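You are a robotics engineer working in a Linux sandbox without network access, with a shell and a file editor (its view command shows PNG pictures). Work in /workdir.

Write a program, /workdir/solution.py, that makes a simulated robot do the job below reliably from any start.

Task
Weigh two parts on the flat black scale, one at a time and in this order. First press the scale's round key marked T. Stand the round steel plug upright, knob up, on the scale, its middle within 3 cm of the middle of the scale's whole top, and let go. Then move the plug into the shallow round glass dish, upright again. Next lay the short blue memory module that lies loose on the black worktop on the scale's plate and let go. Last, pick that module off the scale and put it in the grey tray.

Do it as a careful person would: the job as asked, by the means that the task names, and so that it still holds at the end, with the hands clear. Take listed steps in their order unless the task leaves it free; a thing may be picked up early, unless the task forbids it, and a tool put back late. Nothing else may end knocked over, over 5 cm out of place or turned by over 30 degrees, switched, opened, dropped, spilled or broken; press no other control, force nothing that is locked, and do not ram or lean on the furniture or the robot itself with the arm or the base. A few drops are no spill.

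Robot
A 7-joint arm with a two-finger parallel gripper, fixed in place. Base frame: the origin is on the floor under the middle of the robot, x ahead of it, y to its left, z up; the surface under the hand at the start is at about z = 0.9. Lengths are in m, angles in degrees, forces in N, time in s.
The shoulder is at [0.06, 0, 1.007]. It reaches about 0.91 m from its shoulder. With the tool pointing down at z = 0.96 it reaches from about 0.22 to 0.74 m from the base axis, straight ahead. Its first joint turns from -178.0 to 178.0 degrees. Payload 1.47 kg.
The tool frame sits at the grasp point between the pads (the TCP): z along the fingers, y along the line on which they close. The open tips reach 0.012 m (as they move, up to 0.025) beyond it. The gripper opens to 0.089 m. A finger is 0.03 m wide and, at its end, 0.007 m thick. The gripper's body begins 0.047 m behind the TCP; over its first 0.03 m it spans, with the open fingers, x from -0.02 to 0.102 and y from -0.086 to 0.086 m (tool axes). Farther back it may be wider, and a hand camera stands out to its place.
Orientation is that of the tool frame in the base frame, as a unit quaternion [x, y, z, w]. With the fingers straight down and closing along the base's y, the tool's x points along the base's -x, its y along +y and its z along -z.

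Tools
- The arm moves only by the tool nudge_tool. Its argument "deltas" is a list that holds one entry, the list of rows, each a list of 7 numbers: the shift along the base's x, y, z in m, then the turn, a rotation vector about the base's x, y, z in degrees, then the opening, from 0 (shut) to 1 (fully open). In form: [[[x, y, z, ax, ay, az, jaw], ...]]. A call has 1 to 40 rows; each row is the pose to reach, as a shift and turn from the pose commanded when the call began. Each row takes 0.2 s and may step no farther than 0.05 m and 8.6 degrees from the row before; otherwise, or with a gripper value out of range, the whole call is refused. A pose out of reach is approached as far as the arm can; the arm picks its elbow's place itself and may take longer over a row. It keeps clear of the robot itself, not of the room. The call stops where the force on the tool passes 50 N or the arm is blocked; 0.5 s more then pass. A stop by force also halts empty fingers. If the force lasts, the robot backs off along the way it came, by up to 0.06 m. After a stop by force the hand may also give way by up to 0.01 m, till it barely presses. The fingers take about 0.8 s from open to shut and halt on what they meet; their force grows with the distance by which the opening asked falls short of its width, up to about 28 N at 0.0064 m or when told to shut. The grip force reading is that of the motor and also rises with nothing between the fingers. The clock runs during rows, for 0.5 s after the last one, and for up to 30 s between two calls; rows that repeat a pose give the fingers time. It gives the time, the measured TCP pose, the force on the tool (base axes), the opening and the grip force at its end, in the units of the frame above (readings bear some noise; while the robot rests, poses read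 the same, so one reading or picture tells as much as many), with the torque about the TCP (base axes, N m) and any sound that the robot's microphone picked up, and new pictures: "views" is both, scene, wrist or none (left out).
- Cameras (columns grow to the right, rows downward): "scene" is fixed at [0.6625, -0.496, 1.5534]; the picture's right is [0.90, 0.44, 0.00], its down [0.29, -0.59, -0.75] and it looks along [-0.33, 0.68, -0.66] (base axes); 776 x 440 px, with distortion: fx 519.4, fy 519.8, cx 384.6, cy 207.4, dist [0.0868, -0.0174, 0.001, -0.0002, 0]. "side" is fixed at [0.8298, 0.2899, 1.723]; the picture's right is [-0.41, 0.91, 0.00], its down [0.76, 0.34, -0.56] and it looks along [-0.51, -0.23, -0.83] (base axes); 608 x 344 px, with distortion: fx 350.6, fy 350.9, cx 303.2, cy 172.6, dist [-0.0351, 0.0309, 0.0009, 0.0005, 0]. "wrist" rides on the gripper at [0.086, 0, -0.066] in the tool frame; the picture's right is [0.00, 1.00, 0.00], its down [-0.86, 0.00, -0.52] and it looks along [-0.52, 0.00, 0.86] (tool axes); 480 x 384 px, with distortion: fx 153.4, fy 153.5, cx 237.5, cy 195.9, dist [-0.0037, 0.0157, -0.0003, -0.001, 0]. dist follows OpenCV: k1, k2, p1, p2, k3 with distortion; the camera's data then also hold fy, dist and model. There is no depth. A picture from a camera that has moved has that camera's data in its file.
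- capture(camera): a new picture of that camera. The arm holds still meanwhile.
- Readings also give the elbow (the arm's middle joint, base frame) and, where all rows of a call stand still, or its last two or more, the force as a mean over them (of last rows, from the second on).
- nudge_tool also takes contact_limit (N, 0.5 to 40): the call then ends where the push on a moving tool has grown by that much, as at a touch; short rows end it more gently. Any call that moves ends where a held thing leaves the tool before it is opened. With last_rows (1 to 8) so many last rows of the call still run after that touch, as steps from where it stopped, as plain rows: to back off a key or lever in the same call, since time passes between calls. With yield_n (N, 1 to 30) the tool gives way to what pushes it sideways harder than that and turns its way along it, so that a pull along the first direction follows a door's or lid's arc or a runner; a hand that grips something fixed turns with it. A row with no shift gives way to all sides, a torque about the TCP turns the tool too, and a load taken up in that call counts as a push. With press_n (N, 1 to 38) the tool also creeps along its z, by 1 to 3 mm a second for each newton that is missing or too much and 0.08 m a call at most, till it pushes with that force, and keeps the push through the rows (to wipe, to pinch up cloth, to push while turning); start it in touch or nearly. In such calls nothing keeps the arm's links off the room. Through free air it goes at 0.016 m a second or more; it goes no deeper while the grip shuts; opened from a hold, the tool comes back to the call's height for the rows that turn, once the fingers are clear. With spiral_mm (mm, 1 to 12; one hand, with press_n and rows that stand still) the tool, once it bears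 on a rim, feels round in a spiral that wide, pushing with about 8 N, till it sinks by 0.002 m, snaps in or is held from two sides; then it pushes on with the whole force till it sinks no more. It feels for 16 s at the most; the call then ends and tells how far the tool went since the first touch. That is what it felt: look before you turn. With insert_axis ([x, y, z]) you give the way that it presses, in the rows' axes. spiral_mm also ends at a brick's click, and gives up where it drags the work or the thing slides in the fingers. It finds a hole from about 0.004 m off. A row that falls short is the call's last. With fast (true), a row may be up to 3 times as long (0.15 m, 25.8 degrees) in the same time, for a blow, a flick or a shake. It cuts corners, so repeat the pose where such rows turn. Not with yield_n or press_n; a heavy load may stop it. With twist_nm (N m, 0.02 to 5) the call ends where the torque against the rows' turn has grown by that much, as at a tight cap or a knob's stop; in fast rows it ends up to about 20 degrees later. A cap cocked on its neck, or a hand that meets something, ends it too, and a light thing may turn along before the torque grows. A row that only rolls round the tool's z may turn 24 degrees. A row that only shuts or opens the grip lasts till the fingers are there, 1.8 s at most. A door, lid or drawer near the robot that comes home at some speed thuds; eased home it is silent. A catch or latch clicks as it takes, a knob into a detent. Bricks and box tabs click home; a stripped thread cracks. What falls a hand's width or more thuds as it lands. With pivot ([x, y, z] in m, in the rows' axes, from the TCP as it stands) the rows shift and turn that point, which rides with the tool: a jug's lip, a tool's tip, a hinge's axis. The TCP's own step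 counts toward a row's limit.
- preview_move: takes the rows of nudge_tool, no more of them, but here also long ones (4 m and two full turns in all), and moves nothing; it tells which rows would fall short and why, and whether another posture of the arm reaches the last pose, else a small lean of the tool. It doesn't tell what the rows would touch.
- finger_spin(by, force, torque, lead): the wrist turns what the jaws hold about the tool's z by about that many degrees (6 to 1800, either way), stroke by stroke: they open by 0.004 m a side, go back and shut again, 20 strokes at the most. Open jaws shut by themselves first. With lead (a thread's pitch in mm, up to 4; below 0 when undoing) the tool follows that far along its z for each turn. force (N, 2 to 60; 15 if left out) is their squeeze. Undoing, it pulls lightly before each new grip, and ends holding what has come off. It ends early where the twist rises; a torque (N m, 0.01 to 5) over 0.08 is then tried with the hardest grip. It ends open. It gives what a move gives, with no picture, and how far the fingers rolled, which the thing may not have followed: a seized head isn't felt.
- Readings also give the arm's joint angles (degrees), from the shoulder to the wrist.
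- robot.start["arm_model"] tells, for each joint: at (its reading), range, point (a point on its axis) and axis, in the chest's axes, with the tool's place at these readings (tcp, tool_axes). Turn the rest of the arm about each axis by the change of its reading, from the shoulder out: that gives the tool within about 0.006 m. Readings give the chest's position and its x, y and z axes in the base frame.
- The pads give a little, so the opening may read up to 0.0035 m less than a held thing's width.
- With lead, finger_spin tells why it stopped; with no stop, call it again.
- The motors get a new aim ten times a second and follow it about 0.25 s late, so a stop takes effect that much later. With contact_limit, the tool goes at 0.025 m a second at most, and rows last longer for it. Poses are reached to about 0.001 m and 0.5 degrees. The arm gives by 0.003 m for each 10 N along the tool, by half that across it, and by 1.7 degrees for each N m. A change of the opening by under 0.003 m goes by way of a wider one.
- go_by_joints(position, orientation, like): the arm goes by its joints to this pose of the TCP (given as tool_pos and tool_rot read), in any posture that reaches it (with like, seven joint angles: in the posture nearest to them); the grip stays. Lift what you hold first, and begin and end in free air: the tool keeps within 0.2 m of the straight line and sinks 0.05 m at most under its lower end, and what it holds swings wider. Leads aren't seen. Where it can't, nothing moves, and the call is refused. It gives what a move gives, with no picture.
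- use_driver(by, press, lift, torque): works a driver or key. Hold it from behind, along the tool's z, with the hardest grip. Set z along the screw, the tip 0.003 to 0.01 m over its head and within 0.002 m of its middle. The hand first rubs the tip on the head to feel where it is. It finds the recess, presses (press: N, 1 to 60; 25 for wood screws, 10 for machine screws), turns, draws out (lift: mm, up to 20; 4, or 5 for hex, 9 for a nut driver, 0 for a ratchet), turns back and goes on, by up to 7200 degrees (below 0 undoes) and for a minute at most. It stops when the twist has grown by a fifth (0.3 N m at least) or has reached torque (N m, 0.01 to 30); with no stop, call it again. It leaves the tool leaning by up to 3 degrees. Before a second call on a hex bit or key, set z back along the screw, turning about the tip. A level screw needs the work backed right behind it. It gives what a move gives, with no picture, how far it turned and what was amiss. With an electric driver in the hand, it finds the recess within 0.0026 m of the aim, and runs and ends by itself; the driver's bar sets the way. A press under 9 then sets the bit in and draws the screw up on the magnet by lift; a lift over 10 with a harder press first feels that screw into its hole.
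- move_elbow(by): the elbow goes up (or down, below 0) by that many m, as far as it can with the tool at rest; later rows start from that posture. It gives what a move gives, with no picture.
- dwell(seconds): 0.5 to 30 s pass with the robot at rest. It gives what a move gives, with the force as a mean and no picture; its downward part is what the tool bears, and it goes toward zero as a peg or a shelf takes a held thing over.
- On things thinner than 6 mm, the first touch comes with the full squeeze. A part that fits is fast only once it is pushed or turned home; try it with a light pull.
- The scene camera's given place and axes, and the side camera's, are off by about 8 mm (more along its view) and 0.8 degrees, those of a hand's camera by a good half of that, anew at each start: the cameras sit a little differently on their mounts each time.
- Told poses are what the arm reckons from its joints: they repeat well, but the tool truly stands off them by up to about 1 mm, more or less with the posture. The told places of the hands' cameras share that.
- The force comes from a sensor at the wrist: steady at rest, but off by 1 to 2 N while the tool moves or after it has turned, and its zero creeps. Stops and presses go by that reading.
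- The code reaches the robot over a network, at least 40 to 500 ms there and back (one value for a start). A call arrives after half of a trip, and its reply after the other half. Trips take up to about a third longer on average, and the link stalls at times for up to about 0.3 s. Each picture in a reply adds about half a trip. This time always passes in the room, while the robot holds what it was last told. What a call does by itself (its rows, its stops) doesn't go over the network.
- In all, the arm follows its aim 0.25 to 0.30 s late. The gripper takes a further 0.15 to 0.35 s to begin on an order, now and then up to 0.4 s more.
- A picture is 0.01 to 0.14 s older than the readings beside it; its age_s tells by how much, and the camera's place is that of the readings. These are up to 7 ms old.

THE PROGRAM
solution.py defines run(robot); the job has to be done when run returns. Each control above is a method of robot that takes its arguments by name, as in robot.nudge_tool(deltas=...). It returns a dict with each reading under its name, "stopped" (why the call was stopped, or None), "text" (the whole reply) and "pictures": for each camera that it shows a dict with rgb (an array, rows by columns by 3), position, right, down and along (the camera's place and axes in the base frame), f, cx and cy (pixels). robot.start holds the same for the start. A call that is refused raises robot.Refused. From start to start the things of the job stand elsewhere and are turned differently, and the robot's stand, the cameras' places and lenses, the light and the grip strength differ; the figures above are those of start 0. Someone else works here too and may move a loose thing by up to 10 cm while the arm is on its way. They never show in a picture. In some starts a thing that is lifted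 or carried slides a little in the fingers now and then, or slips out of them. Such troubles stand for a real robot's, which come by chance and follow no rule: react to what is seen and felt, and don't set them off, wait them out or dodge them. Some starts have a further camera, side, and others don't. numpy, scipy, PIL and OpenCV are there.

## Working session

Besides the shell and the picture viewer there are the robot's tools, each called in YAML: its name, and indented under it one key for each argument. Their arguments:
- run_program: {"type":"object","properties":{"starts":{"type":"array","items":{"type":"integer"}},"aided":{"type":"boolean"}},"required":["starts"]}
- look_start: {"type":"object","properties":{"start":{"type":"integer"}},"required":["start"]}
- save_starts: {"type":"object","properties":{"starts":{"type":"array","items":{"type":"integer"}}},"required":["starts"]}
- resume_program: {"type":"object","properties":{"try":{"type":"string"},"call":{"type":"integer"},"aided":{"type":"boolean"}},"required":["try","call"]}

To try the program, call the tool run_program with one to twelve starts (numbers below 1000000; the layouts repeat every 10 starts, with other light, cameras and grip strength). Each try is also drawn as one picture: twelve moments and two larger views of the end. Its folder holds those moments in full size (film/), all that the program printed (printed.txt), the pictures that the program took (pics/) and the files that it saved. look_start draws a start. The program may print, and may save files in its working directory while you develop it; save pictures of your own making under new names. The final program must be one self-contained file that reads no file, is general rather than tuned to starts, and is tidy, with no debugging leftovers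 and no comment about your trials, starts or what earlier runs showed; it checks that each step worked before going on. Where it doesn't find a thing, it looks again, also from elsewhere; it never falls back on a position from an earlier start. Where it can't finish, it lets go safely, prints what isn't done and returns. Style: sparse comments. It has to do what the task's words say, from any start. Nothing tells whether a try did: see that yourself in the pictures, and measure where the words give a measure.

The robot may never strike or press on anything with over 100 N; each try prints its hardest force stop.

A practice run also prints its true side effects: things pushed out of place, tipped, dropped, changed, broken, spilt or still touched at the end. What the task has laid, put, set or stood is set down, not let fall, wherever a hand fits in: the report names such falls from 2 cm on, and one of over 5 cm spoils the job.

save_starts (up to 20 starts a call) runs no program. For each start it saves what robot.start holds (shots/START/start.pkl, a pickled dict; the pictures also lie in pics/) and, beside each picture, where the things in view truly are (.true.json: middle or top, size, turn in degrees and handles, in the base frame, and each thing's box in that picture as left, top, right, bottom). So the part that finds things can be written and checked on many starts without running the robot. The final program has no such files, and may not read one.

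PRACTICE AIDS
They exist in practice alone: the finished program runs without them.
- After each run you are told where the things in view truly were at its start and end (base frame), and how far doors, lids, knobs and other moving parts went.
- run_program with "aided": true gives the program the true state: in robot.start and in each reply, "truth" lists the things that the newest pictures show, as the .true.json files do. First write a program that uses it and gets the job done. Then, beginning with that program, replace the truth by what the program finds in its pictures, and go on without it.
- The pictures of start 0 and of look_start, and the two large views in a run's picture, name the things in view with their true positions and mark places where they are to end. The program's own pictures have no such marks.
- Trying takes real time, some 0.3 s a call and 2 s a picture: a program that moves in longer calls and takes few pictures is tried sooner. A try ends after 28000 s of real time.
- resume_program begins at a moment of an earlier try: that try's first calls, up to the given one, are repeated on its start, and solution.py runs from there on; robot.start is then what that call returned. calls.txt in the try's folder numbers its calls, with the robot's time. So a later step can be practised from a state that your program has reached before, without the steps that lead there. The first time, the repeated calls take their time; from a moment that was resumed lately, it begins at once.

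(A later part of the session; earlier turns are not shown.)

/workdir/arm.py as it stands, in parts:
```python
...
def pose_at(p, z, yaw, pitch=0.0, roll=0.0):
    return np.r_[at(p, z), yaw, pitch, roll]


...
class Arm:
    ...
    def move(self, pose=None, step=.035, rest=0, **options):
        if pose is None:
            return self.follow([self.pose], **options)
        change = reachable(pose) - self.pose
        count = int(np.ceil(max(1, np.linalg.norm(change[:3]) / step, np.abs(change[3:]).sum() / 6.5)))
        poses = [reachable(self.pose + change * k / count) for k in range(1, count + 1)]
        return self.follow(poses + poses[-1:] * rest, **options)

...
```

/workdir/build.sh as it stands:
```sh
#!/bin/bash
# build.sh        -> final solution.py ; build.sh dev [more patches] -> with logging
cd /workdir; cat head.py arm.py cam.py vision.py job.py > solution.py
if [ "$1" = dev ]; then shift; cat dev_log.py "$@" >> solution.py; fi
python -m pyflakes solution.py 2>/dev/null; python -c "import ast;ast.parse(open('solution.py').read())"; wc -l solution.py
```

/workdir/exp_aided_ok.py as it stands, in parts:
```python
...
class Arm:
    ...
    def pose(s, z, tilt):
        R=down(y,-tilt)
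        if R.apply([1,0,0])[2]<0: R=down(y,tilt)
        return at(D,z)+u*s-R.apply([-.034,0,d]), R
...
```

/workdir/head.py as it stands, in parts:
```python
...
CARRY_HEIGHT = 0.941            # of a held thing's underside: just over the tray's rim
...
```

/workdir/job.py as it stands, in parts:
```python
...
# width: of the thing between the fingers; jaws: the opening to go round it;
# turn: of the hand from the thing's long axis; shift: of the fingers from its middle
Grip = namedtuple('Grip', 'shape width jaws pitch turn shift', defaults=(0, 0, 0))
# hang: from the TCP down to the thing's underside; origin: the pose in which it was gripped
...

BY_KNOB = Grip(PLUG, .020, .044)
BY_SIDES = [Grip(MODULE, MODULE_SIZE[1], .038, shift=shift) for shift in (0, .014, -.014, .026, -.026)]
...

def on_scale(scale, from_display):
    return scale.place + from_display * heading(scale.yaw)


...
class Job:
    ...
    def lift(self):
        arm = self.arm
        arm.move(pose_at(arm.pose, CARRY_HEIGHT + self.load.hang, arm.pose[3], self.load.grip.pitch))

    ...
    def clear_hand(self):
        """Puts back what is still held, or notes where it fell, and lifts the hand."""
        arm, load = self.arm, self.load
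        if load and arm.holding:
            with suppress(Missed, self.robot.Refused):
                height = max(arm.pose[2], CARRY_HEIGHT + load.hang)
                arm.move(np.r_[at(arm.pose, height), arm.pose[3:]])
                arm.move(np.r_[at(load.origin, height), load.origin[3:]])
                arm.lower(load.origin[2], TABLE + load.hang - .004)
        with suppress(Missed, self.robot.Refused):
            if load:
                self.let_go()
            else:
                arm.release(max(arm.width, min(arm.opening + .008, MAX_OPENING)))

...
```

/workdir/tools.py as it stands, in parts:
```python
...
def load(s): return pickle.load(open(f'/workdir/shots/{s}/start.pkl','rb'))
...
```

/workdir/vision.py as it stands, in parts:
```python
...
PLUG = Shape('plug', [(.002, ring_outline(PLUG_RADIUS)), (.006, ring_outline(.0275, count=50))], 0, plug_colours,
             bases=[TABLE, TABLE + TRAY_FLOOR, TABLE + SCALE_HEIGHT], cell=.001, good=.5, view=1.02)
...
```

```bash
cd /workdir && sed -n '1,50p' runs/028_start39/log.txt | cut -c1-170; ls runs/028_start39/pics | head -80; python - <<'E'
from PIL import Image
import glob
fs=sorted(glob.glob('runs/028_start39/film/*'))
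W=Image.new('RGB',(4*400,3*400))
for k,f in enumerate(fs):
    im=Image.open(f).crop((190,200,430,360)).resize((400,267),Image.LANCZOS); W.paste(im,((k%4)*400,(k//4)*270))
W.crop((0,0,1600,810)).save('v/f39.png')
E
```

```text
[0] STEP get_ready
[14]   search scale [[0.545, -0.09]]
[19]   find scale [ 0.54 -0.1   0.9 ] y43 s0.57 d11 
[19]   find display [ 0.539 -0.1    0.9  ] y45 s0.89 d1 
[23]   find display [ 0.54  -0.099  0.9  ] y45 s0.72 d1 
[28]   find display [ 0.542 -0.095  0.9  ] y45 s1.00 d5 
[32]   find display [ 0.541 -0.101  0.9  ] y45 s0.89 d1 
[34]   find display [ 0.543 -0.098  0.9  ] y45 s0.97 d3 
[34]   mount [0.00124, 0.00331, -0.00295, -0.0069, -0.00144, 0.00109] 0.1
[34] STEP tare
[38]   find scale [ 0.54  -0.097  0.9  ] y45 s0.67 d3 
[49]     stop stopped in row 28: the force [0.579, -0.1364, 0.9427, 65.3465, -0.1583, -0.0346] tips [0.9171 0.9171]
[50] STEP weigh_plug
[52]   find scale [ 0.54  -0.097  0.9  ] y45 s0.71 d0 
[52]   search plug [[0.346, 0.036]]
[59]   find plug [0.337 0.029 0.9  ] y0 s0.73 d11 
[64]   find plug [0.337 0.03  0.9  ] y0 s0.81 d1 
[72]     stop stopped in row 17: the force [0.3372, 0.03, 0.9304, 86.4354, 0.0, -0.0] tips [0.9056 0.9056]
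[74]     grasp 0.0208
[85]     stop stopped in row 20: the force [0.5998, -0.0366, 0.9506, 75.7802, -0.0201, 0.1608] tips [0.9246 0.9247]
[92]   find plug [ 0.6   -0.037  0.918] y0 s0.83 d1 
[94]   find scale [ 0.539 -0.097  0.9  ] y45 s0.68 d1 
[94] STEP store_plug
[94]   search dish [[0.138, 0.238]]
[100]   find dish [0.136 0.232 0.9  ] y0 s0.62 d6 
[105]   find plug [ 0.6   -0.037  0.918] y0 s0.84 d0 
[108]   find plug [ 0.6   -0.037  0.918] y0 s0.85 d1 
[117]     stop stopped in row 20: the force [0.5998, -0.0363, 0.9479, 76.0315, 0.1805, -0.1411] tips [0.9231 0.923 ]
[119]     grasp 0.0208
[126]   find dish [0.136 0.23  0.9  ] y0 s0.69 d2 
[130]     stop stopped in row 5: the force  [0.1284, 0.239, 0.9574, 134.9721, -0.1316, 0.3175] tips [0.9313 0.9315]
[145]     stop stopped in row 11: the force [0.129, 0.237, 0.9464, 134.6107, 0.0884, -0.2113] tips [0.9205 0.9204]
[151]   find plug [0.129 0.236 0.904] y0 s0.69 d1 
[151] STEP weigh_module
[155]   find scale [ 0.539 -0.097  0.9  ] y45 s0.68 d0 
[155]   search tray [[0.455, 0.156]]
[160]   find tray [0.443 0.153 0.9  ] y133 s0.67 d12 
[160]   search module [[0.6, 0.238]]
[166]   find module [0.594 0.231 0.903] y116 s0.51 d9 
[171]   find module [0.595 0.231 0.902] y116 s0.52 d1 
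[171]   GRIP sides 0 0 116
[181]     stop stopped in row 22: the force [0.5915, 0.2284, 0.9276, 115.86, -0.1943, 10.0345] tips [0.8981 0.9059]
[186]     stop stopped in row 6: the force  [0.5989, 0.2333, 0.9314, 116.2472, -0.1197, -9.8034] tips [0.9096 0.902 ]
[193]     stop stopped in row 18: the force [0.5927, 0.2301, 0.9259, 116.0788, 0.1979, 4.4456] tips [0.8986 0.902 ]
[194]     grasp 0.03
[196]     burden module 0.7
[206]     stop stopped in row 22: the force [0.6135, -0.024, 0.9426, 77.4986, -0.0894, 0.0717] tips [0.9167 0.9168]
[214]   find module [ 0.614 -0.024  0.918] y77 s0.65 d1 
[216]   find scale [ 0.539 -0.097  0.9  ] y45 s0.67 d0 
[216] STEP store_module
000_scene.json
000_scene.png
000_side.json
000_side.png
000_wrist.json
000_wrist.png
003_wrist.json
003_wrist.png
005_scene.json
005_scene.png
006_side.json
006_side.png
007_wrist.json
007_wrist.png
008_wrist.json
008_wrist.png
009_wrist.json
009_wrist.png
011_wrist.json
011_wrist.png
014_wrist.json
014_wrist.png
016_wrist.json
016_wrist.png
018_wrist.json
018_wrist.png
019_wrist.json
019_wrist.png
021_wrist.json
021_wrist.png
029_wrist.json
029_wrist.png
030_wrist.json
030_wrist.png
033_wrist.json
033_wrist.png
053_wrist.json
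053_wrist.png
054_wrist.json
054_wrist.png
055_wrist.json
055_wrist.png
057_wrist.json
057_wrist.png
060_wrist.json
060_wrist.png
069_wrist.json
069_wrist.png
085_wrist.json
085_wrist.png
087_wrist.json
087_wrist.png
088_wrist.json
088_wrist.png
090_wrist.json
090_wrist.png
094_wrist.json
094_wrist.png
119_wrist.json
119_wrist.png
120_wrist.json
120_wrist.png
121_wrist.json
121_wrist.png
123_wrist.json
123_wrist.png
126_wrist.json
126_wrist.png
144_wrist.json
144_wrist.png
150_wrist.json
150_wrist.png
151_wrist.json
151_wrist.png
154_wrist.json
154_wrist.png
180_wrist.json
180_wrist.png
181_wrist.json
181_wrist.png
```

View /workdir/v/f39.png

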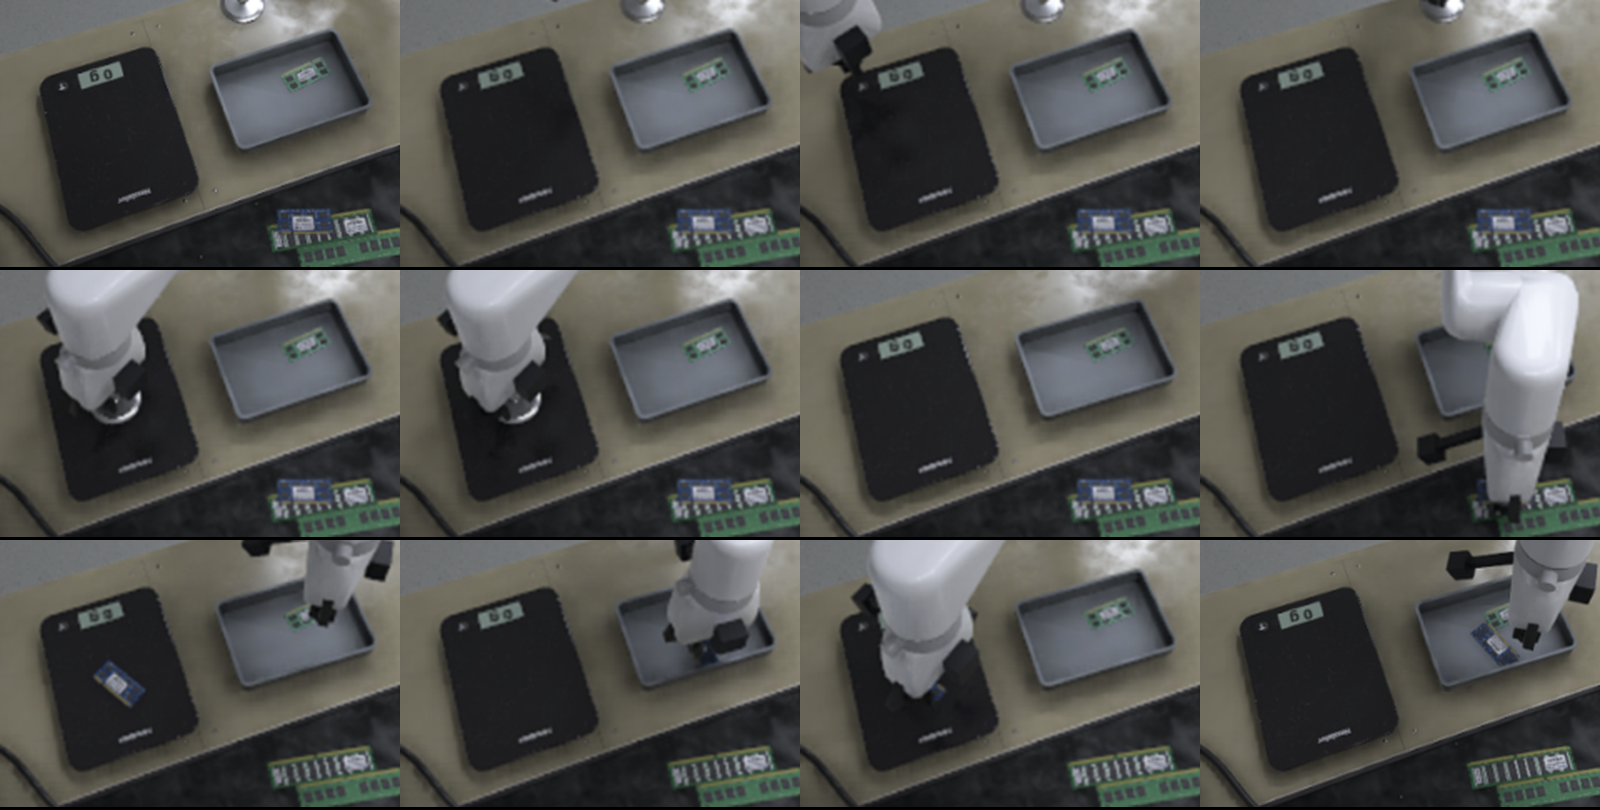

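```bash
cd /workdir && python - <<'E'
s=open('job.py').read()
s=s.replace("""# turn: of the hand from the thing's long axis; shift: of the fingers from its middle
Grip = namedtuple('Grip', 'shape width jaws pitch turn shift', defaults=(0, 0, 0))""",
"""# turn: of the hand from the thing's long axis; shift: of the fingers from its middle;
# sag: the allowance for its sliding down in the fingers
Grip = namedtuple('Grip', 'shape width jaws pitch turn shift sag', defaults=(0, 0, 0, 0))""")
s=s.replace("BY_KNOB = Grip(PLUG, .020, .044)","BY_KNOB = Grip(PLUG, .020, .044, sag=.008)")
s=s.replace("""def on_scale(scale, from_display):""","""def carry_height(load):
    return CARRY_HEIGHT + load.hang + load.grip.sag


def on_scale(scale, from_display):""")
s=s.replace("arm.move(pose_at(arm.pose, CARRY_HEIGHT + self.load.hang, arm.pose[3], self.load.grip.pitch))","arm.move(pose_at(arm.pose, carry_height(self.load), arm.pose[3], self.load.grip.pitch))")
s=s.replace("height = max(arm.pose[2], CARRY_HEIGHT + load.hang)","height = max(arm.pose[2], carry_height(load))")
open('job.py','w').write(s)
E
cat dev_args.py dev_drop.py; cat pl.sh
```

```text
SEED=7
PLAN=[('get_ready',0,0),('weigh_plug',1,(.35,.8)),('store_plug',1,(.2,1.0))]

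# ---- dev: forced drops
_D=dict(left=0,rng=None)
_travel=Arm.travel
def _t(self,pose,**o):
    if self.holding and _D['left'] and distance(pose,self.pose)>.08:
        g=_D['rng']; _D['left']-=1
        q=self.pose+(pose-self.pose)*g.uniform(*_D['span'])
        q[:2]+=g.normal(0,.010,2); q[3]+=g.normal(0,15); q[5]+=g.normal(0,4)
        q[3]=np.clip(q[3],azimuth(q)+15,azimuth(q)+250)
        self.move(q); w=self.opening; self.holding=False
        self.move(width=w+.012); self.move(width=w-.012)
        _log('DROP',q.round(3)); raise Slipped('dropped')
    return _travel(self,pose,**o)
Arm.travel=_t
def run(robot):
    job=Job(robot); _R[0]=job
    _D['rng']=np.random.default_rng(int(abs(robot.start['pictures']['scene']['position'][0])*1e6)+SEED)
    for st,n,span in PLAN:
        _D.update(left=n,span=span)
        e=job.attempt(getattr(job,st))
        if e: print(st,e); _log('FAIL',st,e); break
#!/bin/bash
cd /workdir; for f in runs/$1_start*; do echo "== ${f#runs/}"; grep -E "STEP|DROP|MISS|SHORT|SLIP|FAIL|LEAN|grasp|find plug" $f/log.txt | sed 's/stopped in row.*\[/[/; s/find plug .* s0/s0/; s/  */ /g' | cut -c1-62 | awk '/STEP|DROP|MISS|SHORT|SLIP|FAIL|grasp|LEAN/{if(p)printf "%s; ",p; p=""; printf "%s; ",$0; next}{p=$0}END{print p}' | sed 's/\[[0-9]*\] //g; s/STEP get_ready; //'; done
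```

```bash
cd /workdir && cat > dev_args.py <<'E'

SEED=11
PLAN=[('get_ready',0,0),('weigh_plug',1,(.35,.8)),('store_plug',1,(.2,1.0))]
E
./build.sh dev dev_args.py dev_drop.py
```

```text
1112 solution.py
```

run_program:
  starts: [0,1,2,4,6,7,9]
  aided: true

```text
start 0: the program ran to its end; ended at 386 s after 171 calls; force stops 0; side effects: none; picture: runs/029_start0/film.png
truly, at the start (base frame, m): bench scale tare button middle [0.579, -0.135, 0.919], slid to -0.0 (shut 0.0, open 0.002); plug middle [0.38, 0.026, 0.913], turned -108.0 degrees; bench scale pan top [0.614, -0.023, 0.918], turned -45.0 degrees; glass dish middle [0.362, 0.291, 0.907], turned 13.0 degrees; laptop memory module middle [0.596, 0.233, 0.905], turned 117.0 degrees; laptop tray middle [0.476, 0.162, 0.916], turned 146.0 degrees; white vent plug middle [0.46, 0.53, 1.014], turned -45.0 degrees; white vent plug middle [0.502, 0.5, 1.034], turned -45.0 degrees; blue ported cap middle [0.513, 0.501, 0.976], turned -45.0 degrees; blue ported cap middle [0.469, 0.54, 0.966], turned -45.0 degrees; memory module middle [0.422, 0.48, 0.933], turned -71.0 degrees; bluish PTFE tubing middle [0.523, 0.547, 1.047]; memory module middle [0.394, 0.495, 0.919], turned -71.0 degrees; memory module middle [0.407, 0.491, 0.919], turned -71.0 degrees; memory module middle [0.432, 0.485, 0.92], turned -71.0 degrees; slotted board rack middle [0.418, 0.493, 0.915], turned -71.0 degrees
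truly, at the end (base frame, m): bench scale tare button middle [0.579, -0.135, 0.919], slid to -0.0 (shut 0.0, open 0.002); plug middle [0.358, 0.301, 0.917], turned -55.0 degrees; bench scale pan top [0.614, -0.023, 0.918], turned -45.0 degrees; glass dish middle [0.358, 0.301, 0.907], turned 15.0 degrees; laptop memory module middle [0.596, 0.233, 0.905], turned 117.0 degrees; laptop tray middle [0.479, 0.16, 0.916], turned 146.0 degrees; memory module middle [0.422, 0.48, 0.933], turned -71.0 degrees; memory module middle [0.394, 0.495, 0.919], turned -71.0 degrees; memory module middle [0.407, 0.491, 0.919], turned -71.0 degrees; memory module middle [0.432, 0.485, 0.92], turned -71.0 degrees; flow cell middle [0.527, 0.418, 0.943], turned -67.0 degrees; slotted board rack middle [0.418, 0.493, 0.915], turned -71.0 degrees; memory module middle [0.435, 0.51, 0.919], turned -71.0 degrees; white vent plug middle [0.46, 0.53, 1.014], turned -45.0 degrees; white vent plug middle [0.502, 0.5, 1.034], turned -45.0 degrees; blue ported cap middle [0.513, 0.501, 0.976], turned -45.0 degrees
truly, parts that move: bench scale tare button slides from 0 (shut) to 2 (open) mm: -0 at the start, -0 to -0 on the way, -0 at the end; white tube clamp turns from 0 (shut) to 60 (open) degrees: -0 at the start, -0 to -0 on the way, -0 at the end; pump power switch turns from -14 (shut) to 14 (open) degrees: 14 at the start, 14 to 14 on the way, 14 at the end

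start 1: the program ran to its end; ended at 312 s after 121 calls; force stops 0; side effects: bench sink drain1 plug tipped; picture: runs/029_start1/film.png
truly, at the start (base frame, m): bench scale tare button middle [0.614, -0.029, 0.919], slid to -0.0 (shut 0.0, open 0.002); plug middle [0.37, 0.174, 0.913], turned 146.0 degrees; bench scale pan top [0.649, 0.084, 0.918], turned -45.0 degrees; glass dish middle [0.209, 0.327, 0.907], turned 162.0 degrees; laptop memory module middle [0.631, 0.339, 0.905], turned 117.0 degrees; laptop tray middle [0.45, 0.293, 0.916], turned 147.0 degrees; laptop memory module middle [0.49, 0.289, 0.905], turned 154.0 degrees; thick silicone tubing middle [0.638, 0.531, 1.087]; memory module middle [0.63, 0.362, 0.902], turned -54.0 degrees; thin PTFE tubing middle [0.717, 0.479, 1.154]; thin PTFE tubing middle [0.607, 0.499, 0.972]; bench scale middle [0.636, 0.071, 0.909], turned -45.0 degrees; memory module middle [0.634, 0.403, 0.901], turned -54.0 degrees; flow cell middle [0.563, 0.524, 0.943], turned -66.0 degrees; white vent plug middle [0.537, 0.606, 1.034], turned -45.0 degrees; thick silicone tubing middle [0.675, 0.529, 1.056]
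truly, at the end (base frame, m): bench scale tare button middle [0.614, -0.029, 0.919], slid to -0.0 (shut 0.0, open 0.002); plug middle [0.323, 0.285, 0.934], turned 91.0 degrees; bench scale pan top [0.649, 0.084, 0.918], turned -45.0 degrees; glass dish middle [0.209, 0.327, 0.907], turned 162.0 degrees; laptop memory module middle [0.631, 0.339, 0.905], turned 117.0 degrees; laptop tray middle [0.45, 0.293, 0.916], turned 147.0 degrees; laptop memory module middle [0.49, 0.289, 0.905], turned 154.0 degrees; memory module middle [0.429, 0.601, 0.919], turned -71.0 degrees; memory module middle [0.458, 0.586, 0.933], turned -71.0 degrees; memory module middle [0.442, 0.597, 0.919], turned -71.0 degrees; slotted board rack middle [0.453, 0.6, 0.915], turned -71.0 degrees; memory module middle [0.467, 0.591, 0.92], turned -71.0 degrees; memory module middle [0.47, 0.616, 0.919], turned -71.0 degrees; flow cell middle [0.563, 0.524, 0.943], turned -66.0 degrees; white vent plug middle [0.495, 0.636, 1.014], turned -45.0 degrees; white vent plug middle [0.537, 0.606, 1.034], turned -45.0 degrees
truly, parts that move: bench scale tare button slides from 0 (shut) to 2 (open) mm: -0 at the start, -0 to -0 on the way, -0 at the end; white tube clamp turns from 0 (shut) to 60 (open) degrees: -0 at the start, -0 to -0 on the way, -0 at the end; pump power switch turns from -14 (shut) to 14 (open) degrees: 14 at the start, 14 to 14 on the way, 14 at the end; tube clamp catch slides from 0 (shut) to 5 (open) mm: -0 at the start, -0 to -0 on the way, -0 at the end; reverse key slides from 0 (shut) to 2 (open) mm: -0 at the start, -0 to -0 on the way, -0 at the end; pump speed dial turns from 0 (shut) to 270 (open) degrees: 129.6 at the start, 129.6 to 129.6 on the way, 129.6 at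 the end
store_plug the plug was not found

start 2: the program ran to its end; ended at 255 s after 114 calls; force stops 0; side effects: none; picture: runs/029_start2/film.png
truly, at the start (base frame, m): bench scale tare button middle [0.615, -0.099, 0.919], slid to -0.0 (shut 0.0, open 0.002); plug middle [0.403, 0.038, 0.913], turned -64.0 degrees; bench scale pan top [0.649, 0.013, 0.918], turned -45.0 degrees; glass dish middle [0.352, 0.126, 0.907], turned 137.0 degrees; laptop memory module middle [0.631, 0.268, 0.905], turned 117.0 degrees; laptop tray middle [0.425, 0.241, 0.916], turned -45.0 degrees; laptop memory module middle [0.386, 0.253, 0.905], turned -38.0 degrees; bench scale middle [0.636, 0.0, 0.909], turned -45.0 degrees; memory module middle [0.63, 0.291, 0.902], turned -54.0 degrees; memory module middle [0.634, 0.332, 0.901], turned -54.0 degrees; thick silicone tubing middle [0.638, 0.461, 1.087]
truly, at the end (base frame, m): bench scale tare button middle [0.615, -0.099, 0.919], slid to -0.0 (shut 0.0, open 0.002); plug middle [0.347, 0.132, 0.917], turned 7.0 degrees; bench scale pan top [0.649, 0.013, 0.918], turned -45.0 degrees; glass dish middle [0.347, 0.132, 0.907], turned 137.0 degrees; laptop memory module middle [0.631, 0.268, 0.905], turned 117.0 degrees; laptop tray middle [0.425, 0.241, 0.916], turned -45.0 degrees; laptop memory module middle [0.386, 0.253, 0.905], turned -38.0 degrees; memory module middle [0.63, 0.291, 0.902], turned -54.0 degrees; bench scale middle [0.636, 0.0, 0.909], turned -45.0 degrees; memory module middle [0.634, 0.332, 0.901], turned -54.0 degrees; flow cell middle [0.563, 0.453, 0.943], turned -66.0 degrees; thin PTFE tubing middle [0.607, 0.428, 0.972]; memory module middle [0.458,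 0.515, 0.933], turned -71.0 degrees; memory module middle [0.442, 0.527, 0.919], turned -71.0 degrees; memory module middle [0.429, 0.531, 0.919], turned -71.0 degrees; memory module middle [0.467, 0.521, 0.92], turned -71.0 degrees
truly, parts that move: bench scale tare button slides from 0 (shut) to 2 (open) mm: -0 at the start, -0 to -0 on the way, -0 at the end; white tube clamp turns from 0 (shut) to 60 (open) degrees: -0 at the start, -0 to -0 on the way, -0 at the end

start 4: the program ran to its end; ended at 519 s after 217 calls; force stops 0; side effects: bench sink drain1 plug tipped; luer c was pushed out of place; strip bottle was pushed out of place; picture: runs/029_start4/film.png
truly, at the start (base frame, m): bench scale tare button middle [0.615, -0.17, 0.919], slid to -0.0 (shut 0.0, open 0.002); plug middle [0.418, -0.019, 0.913], turned 57.0 degrees; bench scale pan top [0.649, -0.058, 0.918], turned -45.0 degrees; glass dish middle [0.268, 0.231, 0.907], turned -164.0 degrees; laptop memory module middle [0.631, 0.198, 0.905], turned 117.0 degrees; laptop tray middle [0.496, 0.127, 0.916], turned -26.0 degrees; laptop memory module middle [0.455, 0.126, 0.905], turned -19.0 degrees; memory module middle [0.63, 0.221, 0.902], turned -54.0 degrees; luer collar middle [0.647, 0.372, 1.136], turned -46.0 degrees; memory module middle [0.634, 0.262, 0.901], turned -54.0 degrees; flow cell middle [0.563, 0.383, 0.943], turned -66.0 degrees; bench scale middle [0.636, -0.07, 0.909], turned -45.0 degrees; thick silicone tubing middle [0.638, 0.39, 1.087]; memory module middle [0.458, 0.445, 0.933], turned -71.0 degrees; white vent plug middle [0.537, 0.464, 1.034], turned -45.0 degrees; thin PTFE tubing middle [0.717, 0.337, 1.154]
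truly, at the end (base frame, m): bench scale tare button middle [0.615, -0.17, 0.919], slid to -0.0 (shut 0.0, open 0.002); plug middle [0.536, 0.021, 0.934], turned 28.0 degrees; bench scale pan top [0.649, -0.058, 0.918], turned -45.0 degrees; glass dish middle [0.268, 0.231, 0.907], turned -164.0 degrees; laptop memory module middle [0.631, 0.198, 0.905], turned 117.0 degrees; laptop tray middle [0.496, 0.127, 0.916], turned -26.0 degrees; laptop memory module middle [0.455, 0.126, 0.905], turned -19.0 degrees; bench scale middle [0.636, -0.07, 0.909], turned -45.0 degrees; memory module middle [0.63, 0.221, 0.902], turned -54.0 degrees; memory module middle [0.634, 0.262, 0.901], turned -54.0 degrees; thick silicone tubing middle [0.73, 0.277, 0.966]; pump cord middle [0.849, 0.111, 0.918]; thick silicone tubing middle [0.796, 0.26, 1.023]; white tube clamp middle [0.755, 0.304, 0.988], turned to -0.0 degrees (shut 0.0, open 60.0); thick silicone tubing middle [0.666, 0.352, 0.937]; tube clamp catch middle [0.725, 0.347, 0.977], slid to -0.0 (shut 0.0, open 0.005)
truly, parts that move: bench scale tare button slides from 0 (shut) to 2 (open) mm: -0 at the start, -0 to -0 on the way, -0 at the end; white tube clamp turns from 0 (shut) to 60 (open) degrees: -0 at the start, -0 to -0 on the way, -0 at the end; pump power switch turns from -14 (shut) to 14 (open) degrees: 14 at the start, 14 to 14 on the way, 14 at the end; tube clamp catch slides from 0 (shut) to 5 (open) mm: -0 at the start, -0 to -0 on the way, -0 at the end; column stopcock turns from 0 (shut) to 90 (open) degrees: 0 at the start, 0 to 0 on the way, 0 at the end
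store_plug the plug was not seen from close up

start 6: the program ran to its end; ended at 273 s after 113 calls; force stops 0; side effects: none; picture: runs/029_start6/film.png
truly, at the start (base frame, m): bench scale tare button middle [0.65, -0.064, 0.919], slid to -0.0 (shut 0.0, open 0.002); plug middle [0.429, 0.079, 0.913], turned 143.0 degrees; bench scale pan top [0.684, 0.048, 0.918], turned -45.0 degrees; glass dish middle [0.291, 0.235, 0.907], turned -8.0 degrees; laptop memory module middle [0.667, 0.303, 0.905], turned 117.0 degrees; laptop tray middle [0.516, 0.219, 0.916], turned -45.0 degrees; laptop memory module middle [0.478, 0.231, 0.905], turned -38.0 degrees; white vent plug middle [0.573, 0.57, 1.034], turned -45.0 degrees; memory module middle [0.493, 0.551, 0.933], turned -71.0 degrees; white vent plug middle [0.53, 0.601, 1.014], turned -45.0 degrees; bluish PTFE tubing middle [0.533, 0.625, 1.057]; memory module middle [0.465, 0.566, 0.919], turned -71.0 degrees; memory module middle [0.478, 0.562, 0.919], turned -71.0 degrees; thick silicone tubing middle [0.673, 0.496, 1.087]; blue ported cap middle [0.583, 0.571, 0.976], turned -45.0 degrees; flow cell middle [0.598, 0.489, 0.943], turned -67.0 degrees
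truly, at the end (base frame, m): bench scale tare button middle [0.65, -0.064, 0.919], slid to -0.0 (shut 0.0, open 0.002); plug middle [0.285, 0.241, 0.917], turned 174.0 degrees; bench scale pan top [0.684, 0.048, 0.918], turned -45.0 degrees; glass dish middle [0.285, 0.242, 0.907], turned -8.0 degrees; laptop memory module middle [0.667, 0.303, 0.905], turned 117.0 degrees; laptop tray middle [0.516, 0.219, 0.916], turned -45.0 degrees; laptop memory module middle [0.478, 0.231, 0.905], turned -38.0 degrees; memory module middle [0.465, 0.566, 0.919], turned -71.0 degrees; memory module middle [0.493, 0.551, 0.933], turned -71.0 degrees; memory module middle [0.478, 0.562, 0.919], turned -71.0 degrees; memory module middle [0.503, 0.556, 0.92], turned -71.0 degrees; slotted board rack middle [0.489, 0.564, 0.915], turned -71.0 degrees; flow cell middle [0.598, 0.489, 0.943], turned -67.0 degrees; memory module middle [0.506, 0.581, 0.919], turned -71.0 degrees; memory module middle [0.665, 0.326, 0.902], turned -54.0 degrees; white vent plug middle [0.53, 0.601, 1.014], turned -45.0 degrees
truly, parts that move: bench scale tare button slides from 0 (shut) to 2 (open) mm: -0 at the start, -0 to -0 on the way, -0 at the end; white tube clamp turns from 0 (shut) to 60 (open) degrees: -0 at the start, -0 to -0 on the way, -0 at the end; pump power switch turns from -14 (shut) to 14 (open) degrees: 14 at the start, 14 to 14 on the way, 14 at the end

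start 7: the program ran to its end; ended at 285 s after 116 calls; force stops 0; side effects: none; picture: runs/029_start7/film.png
truly, at the start (base frame, m): bench scale tare button middle [0.614, -0.029, 0.919], slid to -0.0 (shut 0.0, open 0.002); plug middle [0.27, 0.231, 0.913], turned 132.0 degrees; bench scale pan top [0.649, 0.084, 0.918], turned -45.0 degrees; glass dish middle [0.389, 0.401, 0.907], turned 145.0 degrees; laptop memory module middle [0.631, 0.339, 0.905], turned 117.0 degrees; laptop tray middle [0.481, 0.255, 0.916], turned -45.0 degrees; laptop memory module middle [0.442, 0.267, 0.905], turned -38.0 degrees; memory module middle [0.458, 0.586, 0.933], turned -71.0 degrees; memory module middle [0.429, 0.601, 0.919], turned -71.0 degrees; memory module middle [0.442, 0.597, 0.919], turned -71.0 degrees; memory module middle [0.467, 0.591, 0.92], turned -71.0 degrees; flow cell middle [0.563, 0.524, 0.943], turned -66.0 degrees; slotted board rack middle [0.453, 0.6, 0.915], turned -71.0 degrees; white vent plug middle [0.537, 0.606, 1.034], turned -45.0 degrees; white vent plug middle [0.495, 0.636, 1.014], turned -45.0 degrees; bluish PTFE tubing middle [0.497, 0.66, 1.057]
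truly, at the end (base frame, m): bench scale tare button middle [0.614, -0.029, 0.919], slid to -0.0 (shut 0.0, open 0.002); plug middle [0.382, 0.41, 0.917], turned -158.0 degrees; bench scale pan top [0.649, 0.084, 0.918], turned -45.0 degrees; glass dish middle [0.382, 0.41, 0.907], turned 149.0 degrees; laptop memory module middle [0.631, 0.339, 0.905], turned 117.0 degrees; laptop tray middle [0.481, 0.255, 0.916], turned -45.0 degrees; memory module middle [0.458, 0.586, 0.933], turned -71.0 degrees; memory module middle [0.429, 0.601, 0.919], turned -71.0 degrees; memory module middle [0.442, 0.597, 0.919], turned -71.0 degrees; memory module middle [0.467, 0.591, 0.92], turned -71.0 degrees; laptop memory module middle [0.419, 0.255, 0.905], turned -44.0 degrees; slotted board rack middle [0.453, 0.6, 0.915], turned -71.0 degrees; flow cell middle [0.563, 0.524, 0.943], turned -66.0 degrees; memory module middle [0.47, 0.616, 0.919], turned -71.0 degrees; white vent plug middle [0.537, 0.606, 1.034], turned -45.0 degrees; blue ported cap middle [0.548, 0.607, 0.976], turned -45.0 degrees
truly, parts that move: bench scale tare button slides from 0 (shut) to 2 (open) mm: -0 at the start, -0 to -0 on the way, -0 at the end; white tube clamp turns from 0 (shut) to 60 (open) degrees: -0 at the start, -0 to -0 on the way, -0 at the end; pump rotor turns from 0 (shut) to 360 (open) degrees: -0 at the start, -0 to -0 on the way, -0 at the end

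start 9: the program ran to its end; ended at 294 s after 117 calls; force stops 0; side effects: none; picture: runs/029_start9/film.png
truly, at the start (base frame, m): bench scale tare button middle [0.579, -0.135, 0.919], slid to -0.0 (shut 0.0, open 0.002); plug middle [0.338, 0.03, 0.913], turned 30.0 degrees; bench scale pan top [0.614, -0.022, 0.918], turned -45.0 degrees; glass dish middle [0.137, 0.232, 0.907], turned 40.0 degrees; laptop memory module middle [0.596, 0.233, 0.905], turned 117.0 degrees; laptop tray middle [0.445, 0.149, 0.916], turned -45.0 degrees; laptop memory module middle [0.407, 0.161, 0.905], turned -38.0 degrees; bench scale middle [0.601, -0.035, 0.909], turned -45.0 degrees; memory module middle [0.594, 0.256, 0.902], turned -54.0 degrees; pump plug middle [0.802, -0.155, 1.07], turned -45.0 degrees
truly, at the end (base frame, m): bench scale tare button middle [0.579, -0.135, 0.919], slid to -0.0 (shut 0.0, open 0.002); plug middle [0.127, 0.24, 0.917], turned 67.0 degrees; bench scale pan top [0.614, -0.022, 0.918], turned -45.0 degrees; glass dish middle [0.127, 0.24, 0.907], turned 37.0 degrees; laptop memory module middle [0.596, 0.233, 0.905], turned 117.0 degrees; laptop tray middle [0.445, 0.149, 0.916], turned -45.0 degrees; laptop memory module middle [0.407, 0.161, 0.905], turned -38.0 degrees; memory module middle [0.394, 0.495, 0.919], turned -71.0 degrees; memory module middle [0.407, 0.491, 0.919], turned -71.0 degrees; memory module middle [0.422, 0.48, 0.933], turned -71.0 degrees; slotted board rack middle [0.418, 0.494, 0.915], turned -71.0 degrees; memory module middle [0.432, 0.485, 0.92], turned -71.0 degrees; memory module middle [0.435, 0.51, 0.919], turned -71.0 degrees
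truly, parts that move: bench scale tare button slides from 0 (shut) to 2 (open) mm: -0 at the start, -0 to -0 on the way, -0 at the end; white tube clamp turns from 0 (shut) to 60 (open) degrees: -0 at the start, -0 to -0 on the way, -0 at the end; pump rotor turns from 0 (shut) to 360 (open) degrees: -0 at the start, -0 to -0 on the way, -0 at the end; left reagent cupboard door turns from 0 (shut) to 108 (open) degrees: 0 at the start, 0 to 0 on the way, 0 at the end
```

```bash
cd /workdir; for s in 1 4; do echo == $s; sed -n '/STEP store_plug/,$p' runs/029_start$s/log.txt | cut -c1-130 | head -70; done
```

```text
== 1
[157] STEP store_plug
[157]   search dish [[0.212, 0.324]]
[164]   find dish [0.208 0.327 0.9  ] y0 s0.66 d5 err 0.5
[168]   find plug [0.635 0.065 0.918] y0 s0.77 d0 err 0.5 z0.931 t0
[172]   find plug [0.635 0.066 0.918] y0 s0.78 d1 err 1.0 z0.931 t0
[181]     stop stopped in row 20: the force [0.6355, 0.0656, 0.948, 86.6759, 0.0047, -0.1621] tips [0.9233 0.9232]
[184]     grasp 0.0209
[194] DROP [ 0.328  0.26   0.983 76.598  0.    -6.235]
[201]   find scale [0.576 0.01  0.9  ] y45 s0.74 d0 err 0.7
[206]   find plug [0.223 0.314 0.918] y0 s0.16 d118 err 103.7 z0.934 t49
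[208]   find plug [0.334 0.303 0.9  ] y0 s0.27 d43 err 21.1 z0.934 t49
[224]   search plug []
[230]   find plug [0.22  0.311 0.918] y0 s0.21 d120 err 106.3 z0.934 t49
[233]   find plug [0.334 0.303 0.9  ] y0 s0.30 d43 err 20.6 z0.934 t49
[247]   search plug []
[254]   find plug [0.22  0.31  0.918] y0 s0.22 d119 err 106.1 z0.934 t49
[257]   find plug [0.334 0.301 0.904] y0 s0.29 d41 err 19.7 z0.934 t49
[271]   search plug [[0.642, 0.358], [0.742, 0.088], [0.662, 0.164]]
[280]   find plug [0.683 0.316 0.9  ] y0 s0.14 d59 err 361.3 z0.934 t49
[283]   find plug [0.643 0.356 0.904] y0 s0.14 d2 err 327.4 z0.934 t49
[286]   find plug [0.788 0.154 0.9  ] y0 s0.16 d80 err 483.2 z0.934 t49
[290]   find plug [0.738 0.084 0.904] y0 s0.18 d5 err 461.6 z0.934 t49
[293]   find plug [0.653 0.17  0.9  ] y0 s0.21 d11 err 349.3 z0.934 t49
[296]   find plug [0.739 0.084 0.904] y0 s0.20 d111 err 462.5 z0.934 t49
[300]   find plug [0.22  0.311 0.918] y0 s0.23 d119 err 105.8 z0.934 t49
[303]   find plug [0.334 0.301 0.904] y0 s0.29 d41 err 19.7 z0.934 t49
[305]   find plug [0.216 0.321 0.918] y0 s0.28 d120 err 112.6 z0.934 t49
[308]   find plug [0.333 0.291 0.918] y0 s0.30 d121 err 12.0 z0.934 t49
[312] FAIL store_plug the plug was not found
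== 4
[112] STEP store_plug
[112]   search dish [[0.27, 0.234]]
[118]   find dish [0.269 0.232 0.9  ] y0 s0.56 d2 err 1.8
[122]   find plug [ 0.636 -0.07   0.918] y0 s0.72 d0 err 1.0 z0.931 t0
[126]   find plug [ 0.635 -0.07   0.918] y0 s0.72 d1 err 1.2 z0.931 t0
[135]     stop stopped in row 20: the force [0.6355, -0.0697, 0.9485, 72.7542, -0.0243, 0.1603] tips [0.9236 0.9237]
[137]     grasp 0.0195
[144] DROP [ 0.534  0.022  0.982 59.326  0.    10.105]
[150]   find scale [ 0.576 -0.131  0.9  ] y46 s0.61 d0 err 0.8
[153]   find plug [0.542 0.039 0.918] y0 s0.28 d20 err 19.3 z0.934 t48
[156]   find plug [0.542 0.032 0.918] y0 s0.35 d14 err 12.7 z0.934 t48
[171]   search plug [[0.604, 0.52]]
[180] SHORT [0.5924 0.5382 1.0239] 0.0
[180]   find plug [0.657 0.458 0.918] y0 s0.35 d82 err 453.0 z0.934 t48
[182] SHORT [0.6367 0.493  1.0172] 0.0
[182]   find plug [0.664 0.459 0.918] y0 s0.28 d8 err 456.5 z0.934 t48
[186] SHORT [0.6157 0.5412 1.0182] 0.0
[186]   find plug [0.692 0.449 0.918] y0 s0.30 d113 err 455.7 z0.934 t48
[190] SHORT [0.532  0.0569 1.0204] 0.0
[190]   find plug [0.547 0.037 0.904] y0 s0.30 d21 err 19.1 z0.934 t48
[193]   find plug [0.547 0.035 0.918] y0 s0.33 d20 err 18.2 z0.934 t48
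[208]   search plug [[0.496, 0.594], [0.232, 0.056]]
[217]   find plug [0.38  0.576 0.918] y0 s0.23 d118 err 576.2 z0.934 t48
[220]   find plug [0.591 0.654 0.918] y0 s0.27 d112 err 635.4 z0.934 t48
[225]   find plug [ 0.144 -0.001  0.904] y0 s0.49 d105 err 393.1 z0.934 t48
[227]   find plug [ 0.094 -0.026  0.904] y0 s0.41 d56 err 445.0 z0.934 t48
[229] SHORT [0.1379 0.0176 1.0196] 0.0
[229]   find plug [ 0.08  -0.029  0.904] y0 s0.37 d14 err 458.7 z0.934 t48
[232]   find plug [0.124 0.005 0.904] y0 s0.38 d119 err 412.3 z0.934 t48
[234]   find plug [0.237 0.001 0.904] y0 s0.10 d113 err 299.7 z0.934 t48
[238]   find plug [0.542 0.039 0.918] y0 s0.32 d19 err 18.7 z0.934 t48
[240]   find plug [0.548 0.036 0.918] y0 s0.34 d21 err 18.9 z0.934 t48
[254]   search plug [[0.512, 0.58], [0.548, 0.486], [0.462, 0.176]]
[263]   find plug [0.479 0.551 0.918] y0 s0.36 d44 err 533.1 z0.934 t48
[265]   find plug [0.494 0.55  0.918] y0 s0.30 d15 err 531.2 z0.934 t48
[268]   find plug [0.515 0.574 0.904] y0 s0.29 d7 err 553.4 z0.934 t48
[272]   find plug [0.6   0.518 0.9  ] y0 s0.28 d60 err 500.5 z0.934 t48
[274]   find plug [0.542 0.477 0.918] y0 s0.27 d71 err 455.5 z0.934 t48
[276]   find plug [0.58  0.506 0.918] y0 s0.25 d48 err 486.5 z0.934 t48
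[279]   find plug [0.638 0.418 0.9  ] y0 s0.30 d113 err 409.4 z0.934 t48
[281] SHORT [0.6317 0.4617 1.0274] 0.0
[281]   find plug [0.547 0.46  0.918] y0 s0.27 d100 err 439.1 z0.934 t48
[283] SHORT [0.5679 0.4746 1.0146] 0.0
[283]   find plug [0.537 0.5   0.918] y0 s0.31 d42 err 479.5 z0.934 t48
[286]   find plug [0.462 0.168 0.904] y0 s0.21 d8 err 165.2 z0.934 t48
[289]   find plug [0.463 0.166 0.918] y0 s0.18 d10 err 162.8 z0.934 t48
[292]   find plug [0.541 0.04  0.918] y0 s0.34 d20 err 19.5 z0.934 t48
[295]   find plug [0.547 0.035 0.918] y0 s0.36 d19 err 17.8 z0.934 t48
[300]   find plug [0.54  0.032 0.918] y0 s0.32 d8 err 11.6 z0.934 t48
[300] MISS the plug was not seen from close up None [0.5507 0.0532 0.9963] 0.0437
[306]   find scale [ 0.576 -0.131  0.9  ] y46 s0.62 d0 err 0.8
[309]   find plug [0.539 0.036 0.918] y0 s0.27 d8 err 15.6 z0.934 t48
[312]   find plug [0.546 0.033 0.918] y0 s0.35 d2 err 15.3 z0.934 t48
[317]   find plug [0.541 0.032 0.918] y0 s0.30 d5 err 12.4 z0.934 t48
[317] MISS the plug was not seen from close up None [0.5491 0.0518 0.9966] 0.0437
[322]   find scale [ 0.575 -0.13   0.9  ] y45 s0.62 d1 err 1.6
[326]   find plug [0.539 0.036 0.918] y0 s0.27 d7 err 15.6 z0.934 t48
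[328]   find plug [0.541 0.032 0.918] y0 s0.33 d5 err 12.0 z0.934 t48
[334]   find plug [0.541 0.032 0.918] y0 s0.28 d1 err 12.2 z0.934 t48
[334] MISS the plug was not seen from close up None [0.5453 0.0505 0.9963] 0.0437
[339]   find scale [ 0.575 -0.131  0.9  ] y45 s0.62 d1 err 0.7
[342]   find plug [0.54  0.038 0.918] y0 s0.26 d6 err 17.3 z0.934 t48
[345]   find plug [0.541 0.032 0.918] y0 s0.34 d0 err 12.0 z0.934 t48
[350]   find plug [0.54  0.031 0.918] y0 s0.26 d1 err 11.1 z0.934 t48
[350] MISS the plug was not seen from close up None [0.5449 0.0501 0.9964] 0.0437
[355]   find scale [ 0.576 -0.131  0.9  ] y46 s0.62 d1 err 0.8
[359]   find plug [0.546 0.037 0.904] y0 s0.26 d7 err 18.5 z0.934 t48
[362]   find plug [0.541 0.032 0.918] y0 s0.34 d0 err 12.0 z0.934 t48
[367]   find plug [0.541 0.032 0.918] y0 s0.30 d1 err 12.2 z0.934 t48
[367] MISS the plug was not seen from close up None [0.5449 0.0513 0.9967] 0.0437
```

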